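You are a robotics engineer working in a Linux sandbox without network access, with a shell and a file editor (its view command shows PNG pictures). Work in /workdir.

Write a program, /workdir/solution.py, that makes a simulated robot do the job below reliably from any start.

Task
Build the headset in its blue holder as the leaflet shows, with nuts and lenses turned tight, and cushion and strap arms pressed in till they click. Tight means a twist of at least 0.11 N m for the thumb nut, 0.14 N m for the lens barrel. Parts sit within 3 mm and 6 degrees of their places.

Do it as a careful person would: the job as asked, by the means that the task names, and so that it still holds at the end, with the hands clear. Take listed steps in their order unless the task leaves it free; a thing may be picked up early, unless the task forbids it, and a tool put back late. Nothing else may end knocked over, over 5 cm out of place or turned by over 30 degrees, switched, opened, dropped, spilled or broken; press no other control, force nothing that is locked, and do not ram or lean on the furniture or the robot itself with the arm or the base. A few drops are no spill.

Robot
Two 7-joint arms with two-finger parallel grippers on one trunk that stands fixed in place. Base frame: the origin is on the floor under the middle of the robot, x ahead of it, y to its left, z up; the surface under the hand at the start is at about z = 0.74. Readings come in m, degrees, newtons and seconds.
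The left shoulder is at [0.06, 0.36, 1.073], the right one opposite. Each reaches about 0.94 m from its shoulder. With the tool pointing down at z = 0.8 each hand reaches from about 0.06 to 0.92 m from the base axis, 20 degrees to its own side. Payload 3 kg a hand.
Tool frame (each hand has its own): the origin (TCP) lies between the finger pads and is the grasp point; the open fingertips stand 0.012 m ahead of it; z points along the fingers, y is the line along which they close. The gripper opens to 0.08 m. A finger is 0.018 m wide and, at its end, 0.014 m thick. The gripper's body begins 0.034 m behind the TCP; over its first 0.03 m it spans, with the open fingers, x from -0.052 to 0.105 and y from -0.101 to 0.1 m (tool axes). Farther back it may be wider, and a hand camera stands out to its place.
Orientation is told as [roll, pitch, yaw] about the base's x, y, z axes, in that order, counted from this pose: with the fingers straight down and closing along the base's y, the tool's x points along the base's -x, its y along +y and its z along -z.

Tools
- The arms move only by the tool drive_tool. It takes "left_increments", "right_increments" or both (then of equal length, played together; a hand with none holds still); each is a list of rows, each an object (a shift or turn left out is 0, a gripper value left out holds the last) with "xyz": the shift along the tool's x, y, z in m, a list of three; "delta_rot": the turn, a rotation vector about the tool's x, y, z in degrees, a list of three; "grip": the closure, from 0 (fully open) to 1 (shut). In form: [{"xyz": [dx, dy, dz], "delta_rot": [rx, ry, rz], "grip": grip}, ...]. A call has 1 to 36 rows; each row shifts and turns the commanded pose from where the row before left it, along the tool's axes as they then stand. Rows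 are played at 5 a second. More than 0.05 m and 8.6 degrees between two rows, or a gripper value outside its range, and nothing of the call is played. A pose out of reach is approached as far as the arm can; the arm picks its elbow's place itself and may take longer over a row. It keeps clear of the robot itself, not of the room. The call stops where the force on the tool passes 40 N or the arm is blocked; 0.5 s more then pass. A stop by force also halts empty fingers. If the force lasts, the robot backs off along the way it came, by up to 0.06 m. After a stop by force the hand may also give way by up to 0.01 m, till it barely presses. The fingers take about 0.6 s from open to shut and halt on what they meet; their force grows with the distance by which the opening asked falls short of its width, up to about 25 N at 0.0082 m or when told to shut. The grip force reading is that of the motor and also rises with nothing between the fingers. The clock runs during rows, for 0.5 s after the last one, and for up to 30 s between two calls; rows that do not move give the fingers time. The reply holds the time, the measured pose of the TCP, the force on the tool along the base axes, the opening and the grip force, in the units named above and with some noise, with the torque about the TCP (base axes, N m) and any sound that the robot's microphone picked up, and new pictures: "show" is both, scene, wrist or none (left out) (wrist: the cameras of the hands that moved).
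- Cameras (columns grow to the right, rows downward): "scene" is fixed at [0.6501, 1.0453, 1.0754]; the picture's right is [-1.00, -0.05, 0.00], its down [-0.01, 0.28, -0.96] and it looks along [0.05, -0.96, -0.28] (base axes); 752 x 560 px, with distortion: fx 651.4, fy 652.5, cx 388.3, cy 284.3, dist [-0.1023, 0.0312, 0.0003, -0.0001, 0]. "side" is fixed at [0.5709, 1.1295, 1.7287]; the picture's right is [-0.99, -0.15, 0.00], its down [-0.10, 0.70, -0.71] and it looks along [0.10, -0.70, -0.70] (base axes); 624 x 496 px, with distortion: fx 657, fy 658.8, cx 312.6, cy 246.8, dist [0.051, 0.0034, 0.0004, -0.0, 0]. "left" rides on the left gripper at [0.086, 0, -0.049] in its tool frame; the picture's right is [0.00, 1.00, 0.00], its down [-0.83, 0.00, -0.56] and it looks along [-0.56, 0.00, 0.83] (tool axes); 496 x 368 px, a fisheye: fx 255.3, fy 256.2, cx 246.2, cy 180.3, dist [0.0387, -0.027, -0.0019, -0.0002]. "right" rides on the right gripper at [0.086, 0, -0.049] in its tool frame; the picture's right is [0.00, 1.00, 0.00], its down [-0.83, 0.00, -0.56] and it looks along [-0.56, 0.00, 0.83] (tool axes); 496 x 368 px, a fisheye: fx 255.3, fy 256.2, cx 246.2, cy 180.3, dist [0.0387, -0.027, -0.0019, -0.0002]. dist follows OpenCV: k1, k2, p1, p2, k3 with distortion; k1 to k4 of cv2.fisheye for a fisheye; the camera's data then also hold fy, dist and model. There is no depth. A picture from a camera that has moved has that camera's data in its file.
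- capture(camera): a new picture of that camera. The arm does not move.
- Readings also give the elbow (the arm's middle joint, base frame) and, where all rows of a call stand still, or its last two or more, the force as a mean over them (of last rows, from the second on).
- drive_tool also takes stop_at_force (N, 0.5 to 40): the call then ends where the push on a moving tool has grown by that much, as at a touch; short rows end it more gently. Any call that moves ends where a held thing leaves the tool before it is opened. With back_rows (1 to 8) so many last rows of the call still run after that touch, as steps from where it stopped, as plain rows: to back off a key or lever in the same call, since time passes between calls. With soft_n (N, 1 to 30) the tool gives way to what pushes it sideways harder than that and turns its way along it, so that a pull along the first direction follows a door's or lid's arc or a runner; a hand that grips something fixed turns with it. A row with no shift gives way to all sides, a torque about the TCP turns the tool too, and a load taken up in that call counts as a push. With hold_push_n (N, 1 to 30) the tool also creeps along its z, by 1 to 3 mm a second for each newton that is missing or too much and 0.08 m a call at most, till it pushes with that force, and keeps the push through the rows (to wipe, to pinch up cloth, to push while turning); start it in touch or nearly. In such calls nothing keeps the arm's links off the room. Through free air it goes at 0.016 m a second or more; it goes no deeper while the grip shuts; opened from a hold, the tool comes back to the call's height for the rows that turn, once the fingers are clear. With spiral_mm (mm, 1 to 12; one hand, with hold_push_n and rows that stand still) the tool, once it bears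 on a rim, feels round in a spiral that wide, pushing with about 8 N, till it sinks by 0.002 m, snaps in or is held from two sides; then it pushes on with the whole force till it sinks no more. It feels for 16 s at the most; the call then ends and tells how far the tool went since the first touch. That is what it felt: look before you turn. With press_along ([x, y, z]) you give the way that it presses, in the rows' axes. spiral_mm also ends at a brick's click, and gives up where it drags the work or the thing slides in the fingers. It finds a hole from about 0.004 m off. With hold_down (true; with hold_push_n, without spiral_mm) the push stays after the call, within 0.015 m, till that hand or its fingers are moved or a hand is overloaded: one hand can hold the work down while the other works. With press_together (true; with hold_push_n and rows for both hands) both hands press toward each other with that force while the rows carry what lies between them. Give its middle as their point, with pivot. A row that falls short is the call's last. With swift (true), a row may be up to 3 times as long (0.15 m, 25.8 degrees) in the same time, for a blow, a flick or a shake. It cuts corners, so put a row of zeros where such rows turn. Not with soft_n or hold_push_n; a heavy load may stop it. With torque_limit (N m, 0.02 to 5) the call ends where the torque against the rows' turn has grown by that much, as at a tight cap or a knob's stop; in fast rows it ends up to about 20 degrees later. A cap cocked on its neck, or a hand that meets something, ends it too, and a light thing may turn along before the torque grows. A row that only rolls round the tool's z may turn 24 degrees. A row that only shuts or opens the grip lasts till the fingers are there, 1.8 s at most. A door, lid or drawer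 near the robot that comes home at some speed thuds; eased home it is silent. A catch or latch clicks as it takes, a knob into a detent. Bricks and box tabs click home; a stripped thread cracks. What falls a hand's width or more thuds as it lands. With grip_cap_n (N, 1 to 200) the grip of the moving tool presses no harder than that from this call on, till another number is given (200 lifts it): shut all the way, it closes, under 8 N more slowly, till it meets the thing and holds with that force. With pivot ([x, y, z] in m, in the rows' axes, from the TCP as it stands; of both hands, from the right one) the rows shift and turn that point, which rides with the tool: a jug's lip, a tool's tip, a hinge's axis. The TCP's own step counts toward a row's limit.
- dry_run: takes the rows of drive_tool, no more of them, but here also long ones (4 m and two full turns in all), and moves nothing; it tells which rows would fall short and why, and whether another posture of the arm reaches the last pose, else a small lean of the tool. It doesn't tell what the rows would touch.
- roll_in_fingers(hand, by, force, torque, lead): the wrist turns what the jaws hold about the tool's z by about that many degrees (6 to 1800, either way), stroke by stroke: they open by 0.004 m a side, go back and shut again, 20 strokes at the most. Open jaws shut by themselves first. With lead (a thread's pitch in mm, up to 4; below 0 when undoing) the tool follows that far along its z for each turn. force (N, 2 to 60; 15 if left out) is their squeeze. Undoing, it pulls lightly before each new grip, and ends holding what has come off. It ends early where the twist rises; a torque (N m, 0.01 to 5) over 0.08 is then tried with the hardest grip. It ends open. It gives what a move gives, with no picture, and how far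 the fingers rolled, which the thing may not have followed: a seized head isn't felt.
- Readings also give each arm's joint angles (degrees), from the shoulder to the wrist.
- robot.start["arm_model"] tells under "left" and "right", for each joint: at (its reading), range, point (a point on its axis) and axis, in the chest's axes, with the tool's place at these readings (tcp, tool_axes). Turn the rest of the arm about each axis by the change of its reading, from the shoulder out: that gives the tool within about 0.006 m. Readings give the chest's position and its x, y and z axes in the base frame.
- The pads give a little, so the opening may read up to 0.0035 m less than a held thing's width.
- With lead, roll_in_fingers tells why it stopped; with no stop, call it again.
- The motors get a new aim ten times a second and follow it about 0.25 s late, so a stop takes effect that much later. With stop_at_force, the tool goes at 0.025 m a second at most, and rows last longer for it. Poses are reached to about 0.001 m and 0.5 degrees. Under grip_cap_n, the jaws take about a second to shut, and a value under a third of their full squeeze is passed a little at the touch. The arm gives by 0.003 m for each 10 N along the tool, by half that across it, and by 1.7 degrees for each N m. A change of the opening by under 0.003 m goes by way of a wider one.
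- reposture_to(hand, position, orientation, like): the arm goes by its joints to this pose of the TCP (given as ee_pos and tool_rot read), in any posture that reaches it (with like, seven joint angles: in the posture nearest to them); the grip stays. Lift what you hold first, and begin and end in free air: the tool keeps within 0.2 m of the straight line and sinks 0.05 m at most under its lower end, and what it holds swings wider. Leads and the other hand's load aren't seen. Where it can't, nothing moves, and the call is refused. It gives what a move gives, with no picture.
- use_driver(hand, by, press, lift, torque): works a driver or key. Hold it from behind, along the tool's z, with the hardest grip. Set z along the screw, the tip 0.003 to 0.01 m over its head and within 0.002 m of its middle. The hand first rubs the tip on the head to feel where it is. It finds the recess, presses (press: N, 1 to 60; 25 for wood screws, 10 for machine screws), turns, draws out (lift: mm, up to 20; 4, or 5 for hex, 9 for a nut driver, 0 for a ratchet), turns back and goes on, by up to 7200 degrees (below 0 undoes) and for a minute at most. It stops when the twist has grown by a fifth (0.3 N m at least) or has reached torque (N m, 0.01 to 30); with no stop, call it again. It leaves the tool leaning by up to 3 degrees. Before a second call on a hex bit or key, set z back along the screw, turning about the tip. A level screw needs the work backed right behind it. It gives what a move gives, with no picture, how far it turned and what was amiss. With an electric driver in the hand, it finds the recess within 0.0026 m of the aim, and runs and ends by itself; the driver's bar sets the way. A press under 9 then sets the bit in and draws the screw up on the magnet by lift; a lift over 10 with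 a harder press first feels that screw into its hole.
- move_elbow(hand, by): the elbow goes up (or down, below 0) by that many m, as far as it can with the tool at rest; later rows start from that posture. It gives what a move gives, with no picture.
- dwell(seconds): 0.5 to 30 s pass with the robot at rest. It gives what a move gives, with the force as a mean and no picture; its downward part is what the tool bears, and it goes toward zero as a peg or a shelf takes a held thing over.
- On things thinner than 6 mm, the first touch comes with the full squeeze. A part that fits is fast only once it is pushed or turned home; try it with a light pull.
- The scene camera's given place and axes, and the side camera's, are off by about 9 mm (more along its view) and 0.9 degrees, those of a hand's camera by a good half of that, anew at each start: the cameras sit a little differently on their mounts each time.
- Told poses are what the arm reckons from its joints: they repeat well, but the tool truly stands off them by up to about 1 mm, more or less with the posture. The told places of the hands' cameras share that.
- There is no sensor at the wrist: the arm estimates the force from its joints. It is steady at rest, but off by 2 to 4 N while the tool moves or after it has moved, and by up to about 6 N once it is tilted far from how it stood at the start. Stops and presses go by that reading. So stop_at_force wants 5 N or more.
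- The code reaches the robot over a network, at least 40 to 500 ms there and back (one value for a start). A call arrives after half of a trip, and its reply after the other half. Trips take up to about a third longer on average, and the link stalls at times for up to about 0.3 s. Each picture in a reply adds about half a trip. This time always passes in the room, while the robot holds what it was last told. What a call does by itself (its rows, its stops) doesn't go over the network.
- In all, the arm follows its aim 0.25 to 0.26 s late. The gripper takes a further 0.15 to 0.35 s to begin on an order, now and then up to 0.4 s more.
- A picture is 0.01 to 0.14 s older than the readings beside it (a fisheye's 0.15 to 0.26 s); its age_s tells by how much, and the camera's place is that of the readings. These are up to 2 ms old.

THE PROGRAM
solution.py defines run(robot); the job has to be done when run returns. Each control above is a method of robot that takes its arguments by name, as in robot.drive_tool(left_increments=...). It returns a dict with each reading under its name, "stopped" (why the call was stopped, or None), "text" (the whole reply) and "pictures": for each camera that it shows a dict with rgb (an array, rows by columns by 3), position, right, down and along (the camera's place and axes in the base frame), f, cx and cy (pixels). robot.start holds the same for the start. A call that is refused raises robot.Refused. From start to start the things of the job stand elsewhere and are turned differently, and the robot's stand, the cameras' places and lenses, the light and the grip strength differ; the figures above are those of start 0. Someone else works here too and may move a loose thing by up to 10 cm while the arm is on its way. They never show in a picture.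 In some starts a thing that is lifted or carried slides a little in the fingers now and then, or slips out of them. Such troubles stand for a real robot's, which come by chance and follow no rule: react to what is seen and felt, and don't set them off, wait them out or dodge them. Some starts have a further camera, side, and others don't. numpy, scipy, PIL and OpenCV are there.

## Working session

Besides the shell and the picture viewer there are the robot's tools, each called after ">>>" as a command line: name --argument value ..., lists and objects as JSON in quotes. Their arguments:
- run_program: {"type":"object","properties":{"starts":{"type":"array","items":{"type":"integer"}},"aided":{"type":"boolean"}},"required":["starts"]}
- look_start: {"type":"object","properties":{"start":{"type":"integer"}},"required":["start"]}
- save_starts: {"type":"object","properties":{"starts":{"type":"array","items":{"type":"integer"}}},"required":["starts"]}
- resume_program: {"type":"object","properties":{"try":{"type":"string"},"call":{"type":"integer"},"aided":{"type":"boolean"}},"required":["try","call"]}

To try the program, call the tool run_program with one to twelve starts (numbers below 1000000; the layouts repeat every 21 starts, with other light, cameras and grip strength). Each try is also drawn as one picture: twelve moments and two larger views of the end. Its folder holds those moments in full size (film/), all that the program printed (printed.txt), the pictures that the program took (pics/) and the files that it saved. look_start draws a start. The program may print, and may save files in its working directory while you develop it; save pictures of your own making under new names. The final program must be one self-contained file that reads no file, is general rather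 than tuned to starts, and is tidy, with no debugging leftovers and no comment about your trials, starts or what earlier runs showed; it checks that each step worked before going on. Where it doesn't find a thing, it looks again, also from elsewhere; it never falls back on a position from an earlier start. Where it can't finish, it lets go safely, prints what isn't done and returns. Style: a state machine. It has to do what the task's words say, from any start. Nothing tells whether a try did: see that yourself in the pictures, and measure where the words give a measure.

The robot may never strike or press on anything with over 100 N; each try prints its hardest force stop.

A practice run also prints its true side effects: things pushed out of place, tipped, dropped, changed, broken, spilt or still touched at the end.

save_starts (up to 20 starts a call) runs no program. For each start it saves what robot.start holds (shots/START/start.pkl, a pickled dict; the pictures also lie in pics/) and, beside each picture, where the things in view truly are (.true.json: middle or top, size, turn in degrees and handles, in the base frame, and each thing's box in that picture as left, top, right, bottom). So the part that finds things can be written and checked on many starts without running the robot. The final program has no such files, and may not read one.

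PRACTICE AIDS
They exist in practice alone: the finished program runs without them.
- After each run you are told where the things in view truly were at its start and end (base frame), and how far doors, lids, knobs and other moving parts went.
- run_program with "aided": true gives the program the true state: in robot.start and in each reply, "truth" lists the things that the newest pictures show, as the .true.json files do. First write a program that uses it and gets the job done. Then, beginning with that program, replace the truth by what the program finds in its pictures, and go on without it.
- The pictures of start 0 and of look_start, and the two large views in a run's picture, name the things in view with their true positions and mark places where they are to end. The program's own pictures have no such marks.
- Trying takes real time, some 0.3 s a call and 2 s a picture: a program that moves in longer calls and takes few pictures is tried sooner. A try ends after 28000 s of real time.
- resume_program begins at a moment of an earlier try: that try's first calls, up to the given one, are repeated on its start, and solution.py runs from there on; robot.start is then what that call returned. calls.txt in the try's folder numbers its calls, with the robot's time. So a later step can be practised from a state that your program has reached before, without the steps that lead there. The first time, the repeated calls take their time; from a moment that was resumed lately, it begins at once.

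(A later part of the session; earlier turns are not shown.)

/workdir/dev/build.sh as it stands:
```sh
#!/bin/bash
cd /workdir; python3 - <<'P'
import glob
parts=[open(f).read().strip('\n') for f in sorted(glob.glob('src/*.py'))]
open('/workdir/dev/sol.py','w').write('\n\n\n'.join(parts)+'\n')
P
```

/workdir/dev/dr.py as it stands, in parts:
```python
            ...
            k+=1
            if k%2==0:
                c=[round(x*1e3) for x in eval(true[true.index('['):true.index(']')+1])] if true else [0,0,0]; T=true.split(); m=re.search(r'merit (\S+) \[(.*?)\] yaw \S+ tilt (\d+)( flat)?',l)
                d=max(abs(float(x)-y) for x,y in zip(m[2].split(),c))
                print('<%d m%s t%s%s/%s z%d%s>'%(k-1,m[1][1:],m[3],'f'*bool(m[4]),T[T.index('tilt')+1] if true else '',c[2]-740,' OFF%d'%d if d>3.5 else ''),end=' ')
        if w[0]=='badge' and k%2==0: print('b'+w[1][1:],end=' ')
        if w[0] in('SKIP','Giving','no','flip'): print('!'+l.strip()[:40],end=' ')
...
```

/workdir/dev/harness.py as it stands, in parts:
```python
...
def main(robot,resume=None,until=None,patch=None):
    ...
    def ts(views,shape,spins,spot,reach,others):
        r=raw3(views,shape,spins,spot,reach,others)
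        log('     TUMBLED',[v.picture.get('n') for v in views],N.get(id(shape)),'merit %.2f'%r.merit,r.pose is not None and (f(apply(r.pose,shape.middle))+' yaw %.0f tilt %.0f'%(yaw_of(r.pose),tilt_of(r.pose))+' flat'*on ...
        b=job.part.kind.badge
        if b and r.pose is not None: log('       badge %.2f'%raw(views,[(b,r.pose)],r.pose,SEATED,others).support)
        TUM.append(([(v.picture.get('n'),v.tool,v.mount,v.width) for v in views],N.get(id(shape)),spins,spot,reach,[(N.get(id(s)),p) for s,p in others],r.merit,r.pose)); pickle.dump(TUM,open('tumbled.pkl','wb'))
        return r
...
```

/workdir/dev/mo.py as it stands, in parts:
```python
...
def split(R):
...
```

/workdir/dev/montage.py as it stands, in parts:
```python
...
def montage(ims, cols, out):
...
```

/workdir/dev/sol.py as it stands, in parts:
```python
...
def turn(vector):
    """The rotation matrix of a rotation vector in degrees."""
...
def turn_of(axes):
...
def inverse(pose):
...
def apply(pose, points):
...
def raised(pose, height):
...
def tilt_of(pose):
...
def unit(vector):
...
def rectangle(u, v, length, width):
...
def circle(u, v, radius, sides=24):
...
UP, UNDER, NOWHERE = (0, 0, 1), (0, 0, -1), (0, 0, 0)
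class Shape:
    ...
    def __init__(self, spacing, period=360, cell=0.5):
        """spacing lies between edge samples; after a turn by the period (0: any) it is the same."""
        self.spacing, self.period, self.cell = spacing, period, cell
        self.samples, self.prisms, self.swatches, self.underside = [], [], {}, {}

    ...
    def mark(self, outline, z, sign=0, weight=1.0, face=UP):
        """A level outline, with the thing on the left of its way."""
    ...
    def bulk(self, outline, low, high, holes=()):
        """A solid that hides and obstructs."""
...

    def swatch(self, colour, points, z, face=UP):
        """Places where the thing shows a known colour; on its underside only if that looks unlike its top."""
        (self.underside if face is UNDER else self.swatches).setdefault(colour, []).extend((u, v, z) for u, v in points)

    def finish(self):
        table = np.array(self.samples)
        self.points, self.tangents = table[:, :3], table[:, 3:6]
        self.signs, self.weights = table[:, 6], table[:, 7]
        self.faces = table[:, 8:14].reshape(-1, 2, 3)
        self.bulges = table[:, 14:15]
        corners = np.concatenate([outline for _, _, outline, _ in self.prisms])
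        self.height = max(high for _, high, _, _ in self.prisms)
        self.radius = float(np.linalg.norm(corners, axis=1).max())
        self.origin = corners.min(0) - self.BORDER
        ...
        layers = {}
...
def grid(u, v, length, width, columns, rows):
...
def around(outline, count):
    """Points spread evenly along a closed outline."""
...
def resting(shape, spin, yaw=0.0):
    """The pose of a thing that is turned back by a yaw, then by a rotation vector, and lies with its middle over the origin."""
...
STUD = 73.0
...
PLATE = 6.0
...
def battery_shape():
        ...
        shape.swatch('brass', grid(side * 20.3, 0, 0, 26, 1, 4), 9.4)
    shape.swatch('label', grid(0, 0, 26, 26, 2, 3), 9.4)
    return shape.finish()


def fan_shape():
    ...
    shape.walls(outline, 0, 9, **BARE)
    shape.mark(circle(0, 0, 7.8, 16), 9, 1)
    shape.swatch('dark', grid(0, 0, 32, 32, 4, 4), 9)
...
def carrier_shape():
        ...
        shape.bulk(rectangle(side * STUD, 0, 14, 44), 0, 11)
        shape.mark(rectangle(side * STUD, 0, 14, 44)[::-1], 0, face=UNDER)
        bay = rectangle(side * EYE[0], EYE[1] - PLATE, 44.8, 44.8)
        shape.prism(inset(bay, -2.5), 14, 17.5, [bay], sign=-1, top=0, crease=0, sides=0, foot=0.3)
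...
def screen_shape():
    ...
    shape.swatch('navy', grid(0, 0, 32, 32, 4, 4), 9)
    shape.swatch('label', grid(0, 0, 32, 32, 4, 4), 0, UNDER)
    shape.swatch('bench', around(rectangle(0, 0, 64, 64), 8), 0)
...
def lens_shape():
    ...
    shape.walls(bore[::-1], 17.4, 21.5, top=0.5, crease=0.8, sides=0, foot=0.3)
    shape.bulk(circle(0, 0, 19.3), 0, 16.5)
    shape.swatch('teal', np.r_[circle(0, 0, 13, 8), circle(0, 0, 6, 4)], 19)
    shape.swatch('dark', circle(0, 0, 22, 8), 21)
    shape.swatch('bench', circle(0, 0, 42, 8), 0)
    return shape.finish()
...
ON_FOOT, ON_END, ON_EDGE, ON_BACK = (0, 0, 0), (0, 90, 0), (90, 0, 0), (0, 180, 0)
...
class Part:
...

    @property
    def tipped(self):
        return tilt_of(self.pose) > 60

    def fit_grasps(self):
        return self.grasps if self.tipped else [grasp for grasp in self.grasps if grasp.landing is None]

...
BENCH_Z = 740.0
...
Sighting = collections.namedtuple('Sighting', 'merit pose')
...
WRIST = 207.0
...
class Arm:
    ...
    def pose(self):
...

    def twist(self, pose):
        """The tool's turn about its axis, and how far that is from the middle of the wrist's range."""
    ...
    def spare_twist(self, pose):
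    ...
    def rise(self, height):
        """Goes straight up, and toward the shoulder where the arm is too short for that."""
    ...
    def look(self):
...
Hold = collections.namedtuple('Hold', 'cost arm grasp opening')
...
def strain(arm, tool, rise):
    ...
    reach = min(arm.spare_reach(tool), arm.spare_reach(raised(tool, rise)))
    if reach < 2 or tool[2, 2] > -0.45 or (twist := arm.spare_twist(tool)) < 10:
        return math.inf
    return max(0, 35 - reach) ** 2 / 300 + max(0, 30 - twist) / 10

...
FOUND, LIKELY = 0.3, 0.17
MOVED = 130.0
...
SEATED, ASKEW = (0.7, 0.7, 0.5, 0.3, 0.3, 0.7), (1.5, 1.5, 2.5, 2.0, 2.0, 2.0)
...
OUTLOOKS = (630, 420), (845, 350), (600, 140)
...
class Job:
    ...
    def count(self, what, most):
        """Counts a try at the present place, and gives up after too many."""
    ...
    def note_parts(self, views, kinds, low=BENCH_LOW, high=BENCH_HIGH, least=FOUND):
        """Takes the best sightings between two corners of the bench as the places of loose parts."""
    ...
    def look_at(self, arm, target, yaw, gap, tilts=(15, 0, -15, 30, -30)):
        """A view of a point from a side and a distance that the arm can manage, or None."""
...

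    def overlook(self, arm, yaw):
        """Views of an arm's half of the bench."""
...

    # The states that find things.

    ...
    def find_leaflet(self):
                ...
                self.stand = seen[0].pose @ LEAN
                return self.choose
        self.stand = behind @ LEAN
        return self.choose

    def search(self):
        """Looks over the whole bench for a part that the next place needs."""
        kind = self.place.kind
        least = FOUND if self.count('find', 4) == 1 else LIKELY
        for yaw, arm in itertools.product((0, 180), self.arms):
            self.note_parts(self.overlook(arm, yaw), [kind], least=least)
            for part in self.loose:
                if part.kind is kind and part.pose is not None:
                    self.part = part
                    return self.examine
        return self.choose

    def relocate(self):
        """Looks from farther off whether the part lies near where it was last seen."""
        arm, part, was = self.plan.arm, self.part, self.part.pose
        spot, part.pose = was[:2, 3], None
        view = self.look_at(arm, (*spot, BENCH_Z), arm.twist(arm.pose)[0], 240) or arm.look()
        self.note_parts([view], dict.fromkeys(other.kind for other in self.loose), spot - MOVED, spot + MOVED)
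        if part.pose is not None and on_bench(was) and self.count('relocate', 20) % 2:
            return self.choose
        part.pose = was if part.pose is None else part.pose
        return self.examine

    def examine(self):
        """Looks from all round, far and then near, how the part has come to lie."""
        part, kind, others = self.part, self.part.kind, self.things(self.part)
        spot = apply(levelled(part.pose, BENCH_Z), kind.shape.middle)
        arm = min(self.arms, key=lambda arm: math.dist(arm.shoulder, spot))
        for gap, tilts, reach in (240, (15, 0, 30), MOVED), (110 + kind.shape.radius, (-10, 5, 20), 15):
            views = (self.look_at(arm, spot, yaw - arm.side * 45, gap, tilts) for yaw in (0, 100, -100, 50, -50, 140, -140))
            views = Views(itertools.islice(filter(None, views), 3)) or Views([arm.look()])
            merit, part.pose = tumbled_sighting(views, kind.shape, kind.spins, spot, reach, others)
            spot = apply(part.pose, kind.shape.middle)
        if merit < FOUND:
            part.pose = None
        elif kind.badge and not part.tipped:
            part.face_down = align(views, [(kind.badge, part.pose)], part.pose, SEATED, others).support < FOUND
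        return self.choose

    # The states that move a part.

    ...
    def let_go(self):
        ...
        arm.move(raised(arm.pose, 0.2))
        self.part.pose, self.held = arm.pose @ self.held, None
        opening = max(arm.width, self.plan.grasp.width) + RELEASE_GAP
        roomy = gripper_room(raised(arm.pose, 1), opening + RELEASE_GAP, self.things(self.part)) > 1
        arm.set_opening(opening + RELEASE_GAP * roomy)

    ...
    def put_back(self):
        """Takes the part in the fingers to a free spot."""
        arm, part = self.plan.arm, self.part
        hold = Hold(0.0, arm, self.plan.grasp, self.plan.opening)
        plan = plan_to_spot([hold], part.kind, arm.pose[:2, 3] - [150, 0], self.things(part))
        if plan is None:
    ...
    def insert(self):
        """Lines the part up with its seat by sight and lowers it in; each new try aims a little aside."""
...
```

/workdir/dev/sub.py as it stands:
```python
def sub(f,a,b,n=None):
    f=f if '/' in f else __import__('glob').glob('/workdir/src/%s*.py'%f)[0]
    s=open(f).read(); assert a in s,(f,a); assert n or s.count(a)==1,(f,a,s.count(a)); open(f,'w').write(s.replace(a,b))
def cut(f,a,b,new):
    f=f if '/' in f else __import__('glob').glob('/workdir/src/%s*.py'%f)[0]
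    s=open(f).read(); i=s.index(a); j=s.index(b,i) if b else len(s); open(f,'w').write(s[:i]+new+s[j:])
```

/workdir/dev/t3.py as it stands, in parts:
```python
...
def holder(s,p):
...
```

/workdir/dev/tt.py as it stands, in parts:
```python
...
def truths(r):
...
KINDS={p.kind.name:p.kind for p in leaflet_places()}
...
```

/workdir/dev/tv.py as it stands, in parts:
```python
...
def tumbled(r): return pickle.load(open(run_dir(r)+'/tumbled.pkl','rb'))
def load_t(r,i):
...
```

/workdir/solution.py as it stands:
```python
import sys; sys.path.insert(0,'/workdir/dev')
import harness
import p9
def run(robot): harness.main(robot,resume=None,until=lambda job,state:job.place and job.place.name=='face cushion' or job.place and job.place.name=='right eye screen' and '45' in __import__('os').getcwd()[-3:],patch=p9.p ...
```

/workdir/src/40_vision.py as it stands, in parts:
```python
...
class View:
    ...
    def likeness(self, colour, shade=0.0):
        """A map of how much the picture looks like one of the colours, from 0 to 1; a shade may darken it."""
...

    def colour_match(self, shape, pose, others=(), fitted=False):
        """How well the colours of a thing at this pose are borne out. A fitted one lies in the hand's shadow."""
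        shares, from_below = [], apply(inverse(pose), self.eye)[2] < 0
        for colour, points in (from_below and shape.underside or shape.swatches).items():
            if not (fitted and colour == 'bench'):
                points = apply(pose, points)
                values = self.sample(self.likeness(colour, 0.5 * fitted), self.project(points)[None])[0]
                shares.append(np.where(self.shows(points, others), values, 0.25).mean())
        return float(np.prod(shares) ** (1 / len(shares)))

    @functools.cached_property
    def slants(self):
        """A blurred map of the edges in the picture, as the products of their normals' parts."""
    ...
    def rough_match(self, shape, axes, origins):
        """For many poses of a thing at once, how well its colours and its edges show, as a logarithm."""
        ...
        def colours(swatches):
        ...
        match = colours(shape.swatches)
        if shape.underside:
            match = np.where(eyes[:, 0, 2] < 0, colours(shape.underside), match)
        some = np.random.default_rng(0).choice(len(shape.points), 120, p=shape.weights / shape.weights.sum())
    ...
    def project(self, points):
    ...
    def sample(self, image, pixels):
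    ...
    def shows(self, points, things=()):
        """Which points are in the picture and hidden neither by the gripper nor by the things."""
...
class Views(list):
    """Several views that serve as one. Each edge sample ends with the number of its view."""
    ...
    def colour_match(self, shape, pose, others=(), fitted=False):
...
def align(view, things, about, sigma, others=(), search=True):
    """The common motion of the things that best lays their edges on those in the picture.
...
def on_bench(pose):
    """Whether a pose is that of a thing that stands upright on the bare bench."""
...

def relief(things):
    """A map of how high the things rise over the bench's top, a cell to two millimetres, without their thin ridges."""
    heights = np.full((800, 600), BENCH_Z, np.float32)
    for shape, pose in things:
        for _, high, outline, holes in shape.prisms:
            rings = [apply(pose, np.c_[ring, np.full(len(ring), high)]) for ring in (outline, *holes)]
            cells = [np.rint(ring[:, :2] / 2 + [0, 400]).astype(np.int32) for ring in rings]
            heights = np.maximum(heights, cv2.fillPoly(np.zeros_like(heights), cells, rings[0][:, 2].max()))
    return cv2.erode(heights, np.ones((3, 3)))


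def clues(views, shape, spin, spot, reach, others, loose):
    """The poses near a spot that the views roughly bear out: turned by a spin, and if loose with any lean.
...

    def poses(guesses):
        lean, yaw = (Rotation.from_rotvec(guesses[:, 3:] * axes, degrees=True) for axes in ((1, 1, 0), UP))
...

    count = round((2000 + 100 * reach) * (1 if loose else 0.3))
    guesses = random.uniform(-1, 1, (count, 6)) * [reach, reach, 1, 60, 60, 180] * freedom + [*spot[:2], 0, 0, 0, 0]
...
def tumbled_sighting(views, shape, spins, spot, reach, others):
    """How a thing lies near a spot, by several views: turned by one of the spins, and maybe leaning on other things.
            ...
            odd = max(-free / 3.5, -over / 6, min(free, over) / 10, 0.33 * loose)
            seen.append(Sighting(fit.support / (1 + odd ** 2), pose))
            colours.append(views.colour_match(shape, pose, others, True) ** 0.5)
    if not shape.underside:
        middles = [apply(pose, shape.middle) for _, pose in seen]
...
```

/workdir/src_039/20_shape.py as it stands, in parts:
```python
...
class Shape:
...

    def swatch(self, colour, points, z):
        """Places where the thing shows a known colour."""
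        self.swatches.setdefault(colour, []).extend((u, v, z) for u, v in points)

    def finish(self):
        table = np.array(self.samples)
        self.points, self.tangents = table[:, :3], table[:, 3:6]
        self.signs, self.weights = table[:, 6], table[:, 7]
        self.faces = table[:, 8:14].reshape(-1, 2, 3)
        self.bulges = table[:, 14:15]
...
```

```bash
cd /workdir; python3 - <<'P'
import sys; sys.path.insert(0,'dev')
from sub import *
sub('50','''    def twist(self, pose):''','''    def spare_bend(self, pose):
        """How much farther, roughly, the wrist could bend the tool outward."""
        x, y, z = apply(pose, [0, 0, -WRIST]) - self.shoulder
        outward = math.degrees(math.asin(pose[:2, 2] @ unit([x, y])))
        return 0.136 * math.hypot(x, y) + 0.095 * z - 0.94 * outward - 8.5

    def twist(self, pose):''')
sub('60','''(twist := arm.spare_twist(tool)) < 10:
        return math.inf
    return max(0, 35 - reach) ** 2 / 300 + max(0, 30 - twist) / 10''','''(twist := arm.spare_twist(tool)) < 10 or (bend := arm.spare_bend(tool)) < 5:
        return math.inf
    return max(0, 35 - reach) ** 2 / 300 + max(0, 30 - twist) / 10 + max(0, 20 - bend) / 5''')
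sub('70','''        """Takes the part in the fingers to a free spot."""
        arm, part = self.plan.arm, self.part
        hold = Hold(0.0, arm, self.plan.grasp, self.plan.opening)
''','''        """Takes the part in the fingers to a free spot, without trying to turn it over."""
        arm, part, grasp = self.plan.arm, self.part, self.plan.grasp
        if grasp.landing is not None:
            grasp = grasp._replace(landing=resting(part.kind.shape, turn_of(part.pose)))
        hold = Hold(0.0, arm, grasp, self.plan.opening)
''')
sub('30',"""    shape.swatch('label', grid(0, 0, 26, 26, 2, 3), 9.4)
""","""    shape.swatch('label', grid(0, 0, 26, 26, 2, 3), 9.4)
    shape.swatch('label', grid(0, 0, 36, 26, 3, 3), 0, UNDER)
""")
sub('30',"""    shape.bulk(circle(0, 0, 19.3), 0, 16.5)
""","""    shape.bulk(circle(0, 0, 19.3), 0, 16.5)
    shape.mark(circle(0, 0, 19.3, 36)[::-1], 0, face=UNDER)
    shape.swatch('dark', np.r_[circle(0, 0, 15, 8), circle(0, 0, 6, 4)], 0, UNDER)
""")
sub('30',"""        shape.mark(rectangle(side * STUD, 0, 14, 44)[::-1], 0, face=UNDER)
""","""        shape.mark(rectangle(side * STUD, 0, 14, 44)[::-1], 0, weight=0.5, face=UNDER)
        shape.mark(circle(side * STUD, -PLATE, 3.5, 12)[::-1], 0, -1, 2.0, UNDER)
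""")
P
dev/build.sh; cat > dev/tc.py <<'P'
"""tc.py RUN:i ... : the best candidate of each spin"""
import sys,time; sys.path.insert(0,'/workdir/dev')
from tt import *
def one2(a):
    r,i=a.split(':'); i=int(i); V,sh,spins,spot,reach,others,merit,pose=load_t(r,i); k=KINDS[tumbled(r)[i][1]]; out='%s %s TRUE %s'%(a,k.name,truths(r)[i].split('[',1)[-1][:48])
    for s in k.spins:
        m,p=tumbled_sighting(V,sh,[s],spot,reach,others); f=align(V,[(sh,p)],p,[.1]*6,others,False)
        out+='\n    %-12s m %.2f sup %.2f n %d col %.2f %s t%.0f'%(s,m,f.support,f.count,V.colour_match(sh,p,others,True),apply(p,sh.middle).round(),tilt_of(p))
    return out
if __name__=='__main__':
    cv2.setNumThreads(1)
    with Pool(2) as P:
        for l in P.imap(one2,sys.argv[1:]): print(l,flush=True)
P
OMP_NUM_THREADS=1 python3 dev/tc.py 41_52:3 36_44:15 41_52:1 41_52:5 41_52:7 41_45:0 41_45:2 36_44:17 36_44:21
```

```text
41_52:3 fan TRUE 0.591, 0.07, 0.745] yaw 30.0 tilt 180 [0.74, 0.7
    (0, 0, 0)    m 0.58 sup 0.59 n 252 col 0.88 [591.  70. 744.] t0
    (0, 90, 0)   m 0.52 sup 0.59 n 252 col 0.87 [591.  70. 744.] t0
    (0, 180, 0)  m 0.53 sup 0.56 n 280 col 0.85 [591.  70. 744.] t180
36_44:15 fan TRUE 0.597, 0.153, 0.745] yaw 121.0 tilt 0 [0.74, 0.7
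    (0, 0, 0)    m 0.66 sup 0.70 n 252 col 0.90 [597. 153. 744.] t0
    (0, 90, 0)   m 0.61 sup 0.70 n 252 col 0.90 [597. 153. 744.] t0
    (0, 180, 0)  m 0.59 sup 0.64 n 266 col 0.86 [597. 153. 744.] t180
41_52:1 fan TRUE 0.587, 0.069, 0.76] yaw -150.0 tilt 90 [0.74, 0.
    (0, 0, 0)    m 0.53 sup 0.65 n 248 col 0.81 [587.  69. 759.] t89
    (0, 90, 0)   m 0.58 sup 0.61 n 248 col 0.81 [587.  69. 760.] t90
    (0, 180, 0)  m 0.53 sup 0.65 n 248 col 0.81 [587.  69. 759.] t90
41_52:5 lens barrel TRUE 0.589, -0.287, 0.765] yaw 85.0 tilt 90 [0.736, 0
    (0, 0, 0)    m 0.39 sup 0.50 n 355 col 0.73 [ 589. -287.  765.] t90
    (0, 90, 0)   m 0.42 sup 0.49 n 360 col 0.73 [ 589. -287.  764.] t90
    (0, 180, 0)  m 0.38 sup 0.50 n 360 col 0.73 [ 589. -287.  765.] t90
41_52:7 lens barrel TRUE 0.592, -0.292, 0.751] yaw 23.0 tilt 180 [0.74, 0
    (0, 0, 0)    m 0.45 sup 0.54 n 298 col 0.89 [ 592. -292.  750.] t180
    (0, 90, 0)   m 0.46 sup 0.55 n 298 col 0.89 [ 592. -292.  750.] t180
    (0, 180, 0)  m 0.51 sup 0.46 n 298 col 0.89 [ 592. -292.  751.] t180
41_45:0 battery TRUE 0.572, 0.067, 0.764] yaw -91.0 tilt 90 [0.74, 0.
    (0, 0, 0)    m 0.23 sup 0.38 n 311 col 0.46 [717. -54. 778.] t49
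    (0, 90, 0)   m 0.34 sup 0.44 n 273 col 0.76 [648. -38. 773.] t84
    (0, 180, 0)  m 0.34 sup 0.43 n 262 col 0.79 [648. -39. 769.] t128
    (90, 0, 0)   m 0.27 sup 0.30 n 297 col 0.79 [649. -44. 768.] t90
41_45:2 eye screen TRUE 0.568, 0.368, 0.762] yaw 90.0 tilt 90 [0.74, 0.7
    (0, 0, 0)    m 0.19 sup 0.30 n 245 col 0.58 [507. 444. 768.] t89
    (0, 90, 0)   m 0.29 sup 0.36 n 263 col 0.61 [507. 478. 762.] t90
    (0, 180, 0)  m 0.32 sup 0.34 n 305 col 0.91 [489. 452. 744.] t180
36_44:17 battery TRUE 0.652, 0.409, 0.745] yaw -61.0 tilt 0 [0.74, 0.7
    (0, 0, 0)    m 0.49 sup 0.53 n 362 col 0.84 [652. 409. 745.] t0
    (0, 90, 0)   m 0.46 sup 0.53 n 344 col 0.84 [652. 409. 745.] t0
    (0, 180, 0)  m 0.27 sup 0.32 n 266 col 0.62 [658. 411. 745.] t180
    (90, 0, 0)   m 0.25 sup 0.34 n 266 col 0.63 [658. 412. 745.] t176
36_44:21 screen carrier TRUE 0.741, 0.207, 0.751] yaw -9.0 tilt 178 [0.739, 0
    (0, 0, 0)    m 0.18 sup 0.20 n 1030 col 0.78 [739. 201. 749.] t0
    (0, 180, 0)  m 0.43 sup 0.51 n 859 col 0.86 [742. 207. 751.] t178
```

```bash
cd /workdir; python3 - <<'P'
import sys; sys.path.insert(0,'dev')
from sub import *
sub('30',"shape.mark(circle(0, 0, 7.8, 16), 9, 1)","shape.mark(circle(0, 0, 7.8, 16), 9, 1, 2.5)")
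P
dev/build.sh; cat > /tmp/t.py <<'P'
import sys; sys.path.insert(0,'/workdir/dev')
from tt import *
ims=[]
for a,c in (('41_45:0',(572,67,764)),('41_45:2',(568,368,762))):
    r,i=a.split(':'); i=int(i); V,sh,spins,spot,reach,others,merit,pose=load_t(r,i); print(spot)
    m,p=tumbled_sighting(V,sh,[ON_END],np.array(c),5,others); f=align(V,[(sh,p)],p,[.1]*6,others,False)
    print(m,f.support,V.colour_match(sh,p,others,True),apply(p,sh.middle),tilt_of(p),[v.rough_match(sh,p[None,:3,:3],p[None,:3,3]).round(2) for v in V])
    for g in clues(V,sh,ON_END,spot,reach,others,False): print('   ',apply(g,sh.middle).round(),[v.rough_match(sh,g[None,:3,:3],g[None,:3,3]).round(2) for v in V])
    v=V[0]; ims+=[v.rgb[:,:,::-1].copy(),cv2.cvtColor((255*v.likeness('label',.3)).astype(np.uint8),8),cv2.cvtColor((255*np.clip(v.slants[...,0]+v.slants[...,2],0,1)).astype(np.uint8),8)]
montage(ims,3,'/workdir/v/a.png')
P
python3 /tmp/t.py;  OMP_NUM_THREADS=1 python3 dev/tc.py 41_52:3 36_44:15 41_52:1
```

```text
[569.88  74.47 744.7 ]
0.32374500246420895 0.4886436921824446 0.5417208870251974 [572.56  66.44 761.86] 90.46206755205785 [array([-1.32]), array([-2.17]), array([-1.29])]
    [653. -39. 774.] [array([-1.24]), array([-1.23]), array([-1.34])]
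    [653. -52. 774.] [array([-1.26]), array([-1.3]), array([-1.29])]
    [572.  65. 764.] [array([-1.05]), array([-2.15]), array([-1.14])]
[569.45 374.66 744.5 ]
0.23508770716839608 0.37072563245256546 0.3537454878290494 [566.99 371.81 761.91] 103.74144112003538 [array([-2.98]), array([-2.41]), array([-1.27])]
    [506. 274. 762.] [array([-1.86]), array([-1.6]), array([-1.51])]
    [506. 264. 762.] [array([-1.98]), array([-1.51]), array([-1.76])]
    [506. 402. 762.] [array([-1.59]), array([-1.81]), array([-1.94])]
    [490. 272. 762.] [array([-2.11]), array([-1.63]), array([-1.71])]
    [505. 478. 762.] [array([-1.28]), array([-1.85]), array([-2.35])]
    [505. 422. 762.] [array([-1.31]), array([-1.92]), array([-2.27])]
41_52:3 fan TRUE 0.591, 0.07, 0.745] yaw 30.0 tilt 180 [0.74, 0.7
    (0, 0, 0)    m 0.46 sup 0.47 n 252 col 0.88 [591.  70. 744.] t0
    (0, 90, 0)   m 0.48 sup 0.55 n 280 col 0.84 [591.  69. 744.] t179
    (0, 180, 0)  m 0.53 sup 0.56 n 280 col 0.85 [591.  70. 744.] t180
36_44:15 fan TRUE 0.597, 0.153, 0.745] yaw 121.0 tilt 0 [0.74, 0.7
    (0, 0, 0)    m 0.65 sup 0.68 n 252 col 0.90 [597. 153. 744.] t0
    (0, 90, 0)   m 0.59 sup 0.68 n 252 col 0.90 [597. 153. 744.] t0
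    (0, 180, 0)  m 0.59 sup 0.64 n 266 col 0.86 [597. 153. 744.] t180
41_52:1 fan TRUE 0.587, 0.069, 0.76] yaw -150.0 tilt 90 [0.74, 0.
    (0, 0, 0)    m 0.44 sup 0.53 n 278 col 0.78 [587.  69. 759.] t90
    (0, 90, 0)   m 0.54 sup 0.59 n 248 col 0.81 [587.  69. 760.] t90
    (0, 180, 0)  m 0.50 sup 0.62 n 248 col 0.81 [587.  69. 759.] t90
```

View /workdir/v/a.png

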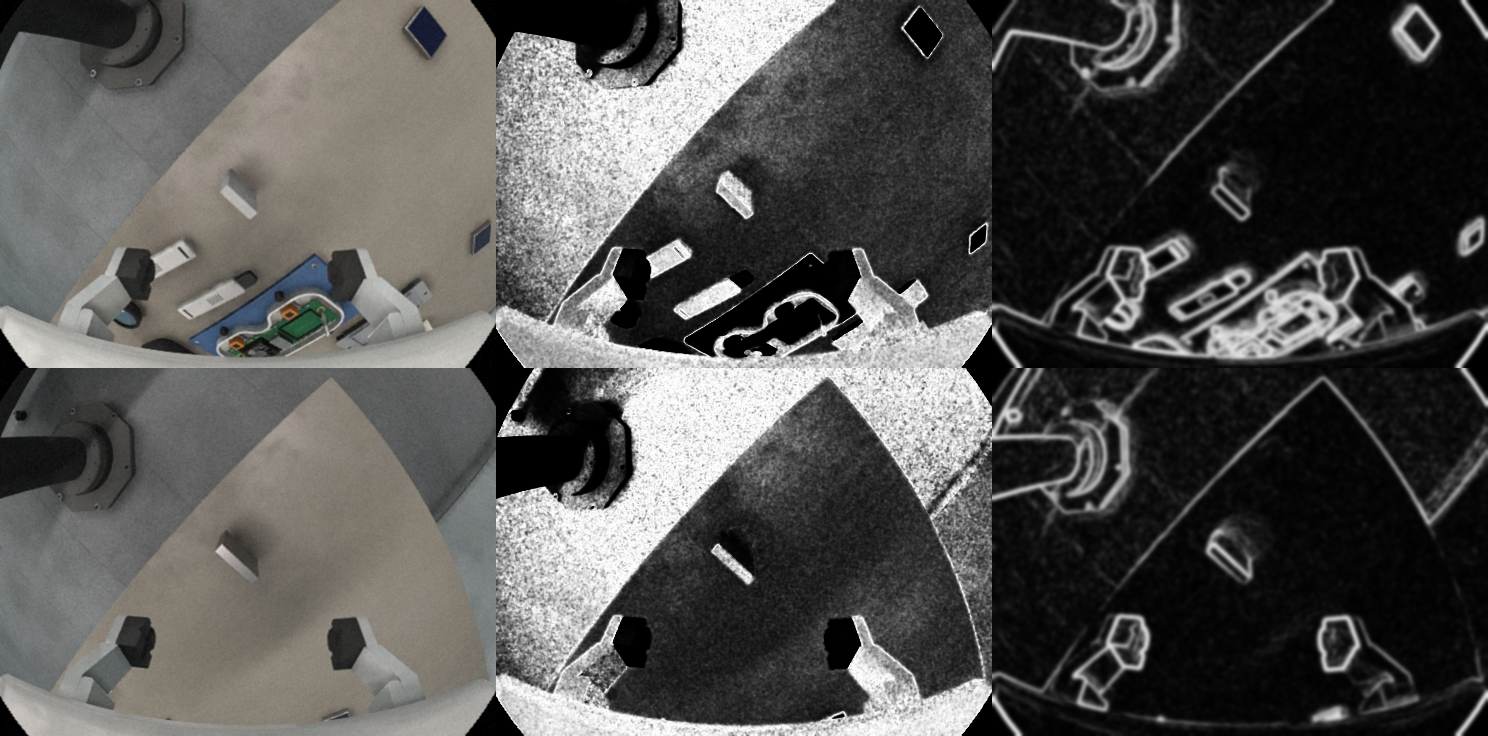

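```bash
cd /workdir; python3 - <<'P'
import sys; sys.path.insert(0,'dev')
from sub import *
sub('20',"self.swatches, self.underside = [], [], {}, {}","self.swatches, self.body = [], [], {}, {}")
cut('20','    def swatch(','    def finish','''    def swatch(self, colour, points, z):
        """Places where the thing shows a known colour from above."""
        self.swatches.setdefault(colour, []).extend((u, v, z) for u, v in points)

    def body_colour(self, colour, points, z):
        """Places inside a thing whose sides and back have another colour than its top."""
        self.body = {colour: [(u, v, z) for u, v in points]}

''')
sub('30',"shape.swatch('label', grid(0, 0, 32, 32, 4, 4), 0, UNDER)","shape.body_colour('label', around(rectangle(0, 0, 39, 39), 16), 4.5)")
sub('30',"shape.swatch('label', grid(0, 0, 36, 26, 3, 3), 0, UNDER)","shape.body_colour('label', around(rectangle(0, 0, 41, 29), 16), 4.5)")
sub('30',"shape.swatch('dark', np.r_[circle(0, 0, 15, 8), circle(0, 0, 6, 4)], 0, UNDER)","shape.body_colour('dark', np.r_[circle(0, 0, 19, 8), circle(0, 0, 8, 4)], 12)")
cut('40','    def colour_match(self, shape, pose, others=(), fitted=False):\n        """How well','    @functools.cached_property','''    def colour_match(self, shape, pose, others=(), fitted=False):
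        """How well the colours of a thing at this pose are borne out. A fitted one lies in the hand's shadow."""
        shares, averted = [], pose[2, 2] < 0.5 and unit(apply(inverse(pose), self.eye))[2] < 0.4
        for colour, points in (averted and shape.body or shape.swatches).items():
            if not (fitted and colour == 'bench'):
                points = apply(pose, points)
                values = self.sample(self.likeness(colour, 0.5 * fitted), self.project(points)[None])[0]
                shares.append(np.where(self.shows(points, others), values, 0.25).mean())
        return float(np.prod(shares) ** (1 / len(shares)))

''')
sub('40','''        if shape.underside:
            match = np.where(eyes[:, 0, 2] < 0, colours(shape.underside), match)''','''        if shape.body:
            match = np.where(unit(eyes)[:, 0, 2] < 0.4, colours(shape.body), match)''')
cut('40','def relief(','def clues(','''def relief(things):
    """A map of how high the things reach, a cell to two millimetres, without their thin ridges."""
    heights = np.full((800, 600), BENCH_Z, np.float32)
    tops = [[apply(pose, np.c_[ring, np.full(len(ring), high)]) for ring in (outline, *holes)]
            for shape, pose in things for _, high, outline, holes in shape.prisms]
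    for rings in sorted(tops, key=lambda rings: rings[0][:, 2].max()):
        cv2.fillPoly(heights, [np.rint(ring[:, :2] / 2 + [0, 400]).astype(np.int32) for ring in rings], rings[0][:, 2].max())
    return cv2.erode(heights, np.ones((3, 3)))


''')
cut('40','    def poses(guesses):','    count = round((2000','''    def ground(points):
        return views[0].sample(heights, points[..., :2] / 2 + [0, 400])

    def poses(guesses):
        lean, yaw = (Rotation.from_rotvec(guesses[:, 3:] * axes, degrees=True) for axes in ((1, 1, 0), UP))
        axes = (lean * yaw).as_matrix() @ turn(spin)
        origins = np.c_[guesses[:, :2] - axes[:, :2] @ shape.middle, np.zeros(len(axes))]
        points = origins[:, None] + corners @ axes.transpose(0, 2, 1)
        origins[:, 2] = (ground(points) - points[..., 2]).max(1) + np.abs(guesses[:, 2])
        return axes, origins

    def merits(guesses):
        axes, origins = poses(guesses)
        match = np.mean([view.rough_match(shape, axes, origins) for view in views], 0)
        taken = sum(np.linalg.norm(guesses[:, :2] - twin, axis=1) < 13 for twin in twins)
        astray = np.sum((guesses[:, :2] - spot[:2]) ** 2, 1) / reach ** 2 + 5 * (ground(guesses[None])[0] < BENCH_Z - 0.5)
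        return match - taken - 0.3 * astray - 0.003 * np.abs(guesses[:, 2]) - 0.001 * np.hypot(guesses[:, 3], guesses[:, 4])

''')
sub('40',"""            seen.append(Sighting(fit.support / (1 + odd ** 2), pose))""","""            astray = math.dist(about[:2, 3], spot[:2]) / reach
            seen.append(Sighting(fit.support / (1 + odd ** 2 + 0.3 * astray ** 2), pose))""")
sub('40',"    if not shape.underside:","    if not shape.body:")
cut('70','    def search(self):','    # The states that move a part.','''    def search(self):
        """Looks over the whole bench for a part that the next place needs, upright and by turns in any way."""
        self.part = part = next(part for part in self.loose if part.kind is self.place.kind)
        tries = self.count('find', 5)
        if tries % 2 == 0:
            spots = [spot for arm in self.arms for spot in self.outlooks(arm)] + [self.holder[:3, 3]]
            part.pose = max((self.sight_tumbled(spot, 1.3 * MOVED)[0] for spot in spots), key=lambda seen: seen.merit).pose
            return self.examine
        for yaw, arm in itertools.product((0, 180), self.arms):
            self.note_parts(self.overlook(arm, yaw), [part.kind], least=FOUND if tries == 1 else LIKELY)
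            if part.pose is not None:
                return self.examine
        return self.choose

    def relocate(self):
        """Looks from farther off whether the part lies upright near where it was last seen."""
        arm, part, was = self.plan.arm, self.part, self.part.pose
        spot, part.pose = was[:2, 3], None
        view = self.look_at(arm, (*spot, BENCH_Z), arm.twist(arm.pose)[0], 240) or arm.look()
        self.note_parts([view], dict.fromkeys(other.kind for other in self.loose), spot - MOVED, spot + MOVED)
        if part.pose is not None and on_bench(was) and self.count('relocate', 20) % 2:
            return self.choose
        part.pose = was if part.pose is None else part.pose
        return self.locate

    def locate(self):
        """Looks from all round where the part has come to lie."""
        self.part.pose = self.sight_tumbled(self.part.middle, MOVED)[0].pose
        return self.examine

    def examine(self):
        """Looks closely how the part lies. The longer it has been sought, the less sure the sight has to be."""
        part, kind = self.part, self.part.kind
        (merit, part.pose), views = self.sight_tumbled(part.middle, 15 + 0.6 * kind.shape.radius)
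        if merit < 0.25 - 0.02 * self.tries['find']:
            part.pose = None
        elif kind.badge and not part.tipped:
            part.face_down = align(views, [(kind.badge, part.pose)], part.pose, SEATED, self.things(part)).support < FOUND
        return self.choose

''')
cut('70','    def overlook(','    # The states that find things.','''    def outlooks(self, arm):
        """Spots from over which an arm's half of the bench can be seen."""
        middle = 0 if self.holder is None else self.holder[1, 3]
        return [np.array([x, middle + arm.side * y, BENCH_Z]) for x, y in OUTLOOKS]

    def overlook(self, arm, yaw):
        return list(filter(None, (self.look_at(arm, spot, yaw, 300) for spot in self.outlooks(arm))))

    def sight_tumbled(self, spot, reach):
        """How the part lies within a reach of a spot, and the views from all round that show it."""
        kind = self.part.kind
        arm = min(self.arms, key=lambda arm: math.dist(arm.shoulder, spot))
        gap, tilts = (240, (15, 0, 30)) if reach >= MOVED else (110 + kind.shape.radius, (-10, 5, 20))
        views = (self.look_at(arm, spot, yaw - arm.side * 45, gap, tilts) for yaw in (0, 100, -100, 50, -50, 140, -140))
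        views = Views(itertools.islice(filter(None, views), 3)) or Views([arm.look()])
        return tumbled_sighting(views, kind.shape, kind.spins, spot, reach, self.things(self.part)), views

''')
sub('70',"""                return self.choose
        return self.examine
""","""                return self.choose
        return self.locate
""")
sub('70',"""        self.part.pose, self.held = arm.pose @ self.held, None
        arm.rise(30)
        return self.examine""","""        self.part.pose, self.held = arm.pose @ self.held, None
        self.part.pose = raised(self.part.pose, BENCH_Z + 15 - self.part.middle[2])
        arm.rise(30)
        return self.locate""")
sub('35','''    @property
    def tipped(self):''','''    @property
    def middle(self):
        return apply(self.pose, self.kind.shape.middle)

    @property
    def tipped(self):''')
sub('dev/harness.py',"r.merit,r.pose is not None and","r.merit,'NEAR' if reach<130 else 'FAR',r.pose is not None and")
sub('dev/dr.py',"if k%2==0:\n","if 'NEAR' in l:\n"); sub('dev/dr.py',r"merit (\S+) \[",r"merit (\S+) \w+ \["); sub('dev/dr.py',"w[0]=='badge' and k%2==0","w[0]=='badge'")
P
dev/build.sh; export OMP_NUM_THREADS=1; python3 dev/tt.py 41_45 41_52:0,1,2,3,4,5,6,7 39_45:4 38_45:0 36_59:2 36_44:12,18
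```

```text
41_45:0 battery  r130 m 0.36 d [ 1. -1. -2.] tilt 90/90 yaw -91/-91  30s
41_45:2 screen   r130 m 0.29 d [ 1. -0.  0.] tilt 90/90 yaw 90/90  22s
41_52:0 fan      r130 m 0.49 d [-0. -0. -2.] tilt 89/90 yaw -150/-150  21s
41_52:1 fan      r15  m 0.54 d [ 0. -0. -0.] tilt 90/90 yaw -151/-150  6s
41_52:2 fan      r130 m 0.57 d [-0. -1. -2.] tilt 177/180 yaw -154/30  22s
41_52:3 fan      r15  m 0.54 d [ 0. -0. -0.] tilt 180/180 yaw 0/30  7s
41_52:4 barrel   r130 m 0.49 d [ 0.  0. -0.] tilt 90/90 yaw 175/85  24s
41_52:5 barrel   r15  m 0.42 d [ 0.  0. -0.] tilt 90/90 yaw 176/85  7s
41_52:6 barrel   r130 m 0.53 d [ 0. -0. -2.] tilt 180/180 yaw -140/23  25s
41_52:7 barrel   r15  m 0.51 d [ 0. -0. -0.] tilt 180/180 yaw 0/23  7s
39_45:4 screen   r130 m 0.33 d [ -7. -62.  -2.] tilt 180/0 yaw 0/91  26s
38_45:0 arm      r130 m 0.32 d [-1. -3. -2.] tilt 90/0 yaw -75/-89  27s
36_59:2 module   r130 m 0.42 d [ 1.  0. -1.] tilt 53/51 yaw -50/-39  24s
36_44:12 board    r130 m 0.42 d [ 0.  0. -1.] tilt 7/7 yaw -91/-90  17s
36_44:18 carrier  r130 m 0.45 d [ 0.  0. -1.] tilt 178/178 yaw 95/-9  16s
```

```bash
cd /workdir; ls; ls src dev; wc -l src/*; cat dev/try.sh dev/build.sh
```

```text
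dev
pics
runs
shots
solution.py
src
src_031
src_035
src_039
start0
v
dev:
__pycache__
build.sh
bundle.py
caltest.py
ck.py
col.pkl
common.py
dimfit.py
dr.py
drops.json
drops.py
dv.py
ev.py
fall.py
fitstats.py
fv.py
harness.py
layouts.pkl
lg.sh
meas.py
mo.py
montage.py
neartest.py
p1.py
p2.py
p3.py
p4.py
p5.py
p6.py
p7.py
p8.py
p9.py
plantest.py
pv.py
seatcol.py
seatmiss.py
seats.py
seatz.py
sg.sh
show.py
siftcal.py
slides.py
sol.py
sol_037.py
sub.py
t1.py
t10.py
t11.py
t12.py
t13.py
t14.py
t15.py
t16.py
t17.py
t18.py
t19.py
t2.py
t20.py
t21.py
t22.py
t23.py
t24.py
t25.py
t26.py
t27.py
t28.py
t29.py
t3.py
t4.py
t5.py
t6.py
t7.py
t8.py
t9.py
tc.py
tiptest.py
try.sh
tt.py
tv.py

src:
00_head.py
10_geometry.py
20_shape.py
30_models.py
35_parts.py
40_vision.py
50_arm.py
60_planning.py
70_job.py
    19 src/00_head.py
    92 src/10_geometry.py
   174 src/20_shape.py
   234 src/30_models.py
   235 src/35_parts.py
   418 src/40_vision.py
   226 src/50_arm.py
   191 src/60_planning.py
   599 src/70_job.py
  2188 total
#!/bin/bash
# try.sh 'resume' 'until expr' [patch module]
cd /workdir; dev/build.sh
cat > solution.py <<P
import sys; sys.path.insert(0,'/workdir/dev')
import harness
${3:+import $3}
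def run(robot): harness.main(robot,resume=${1:-None},until=lambda job,state:${2:-False},patch=${3:+$3.patch or }None)
P
#!/bin/bash
cd /workdir; python3 - <<'P'
import glob
parts=[open(f).read().strip('\n') for f in sorted(glob.glob('src/*.py'))]
open('/workdir/dev/sol.py','w').write('\n\n\n'.join(parts)+'\n')
P
```

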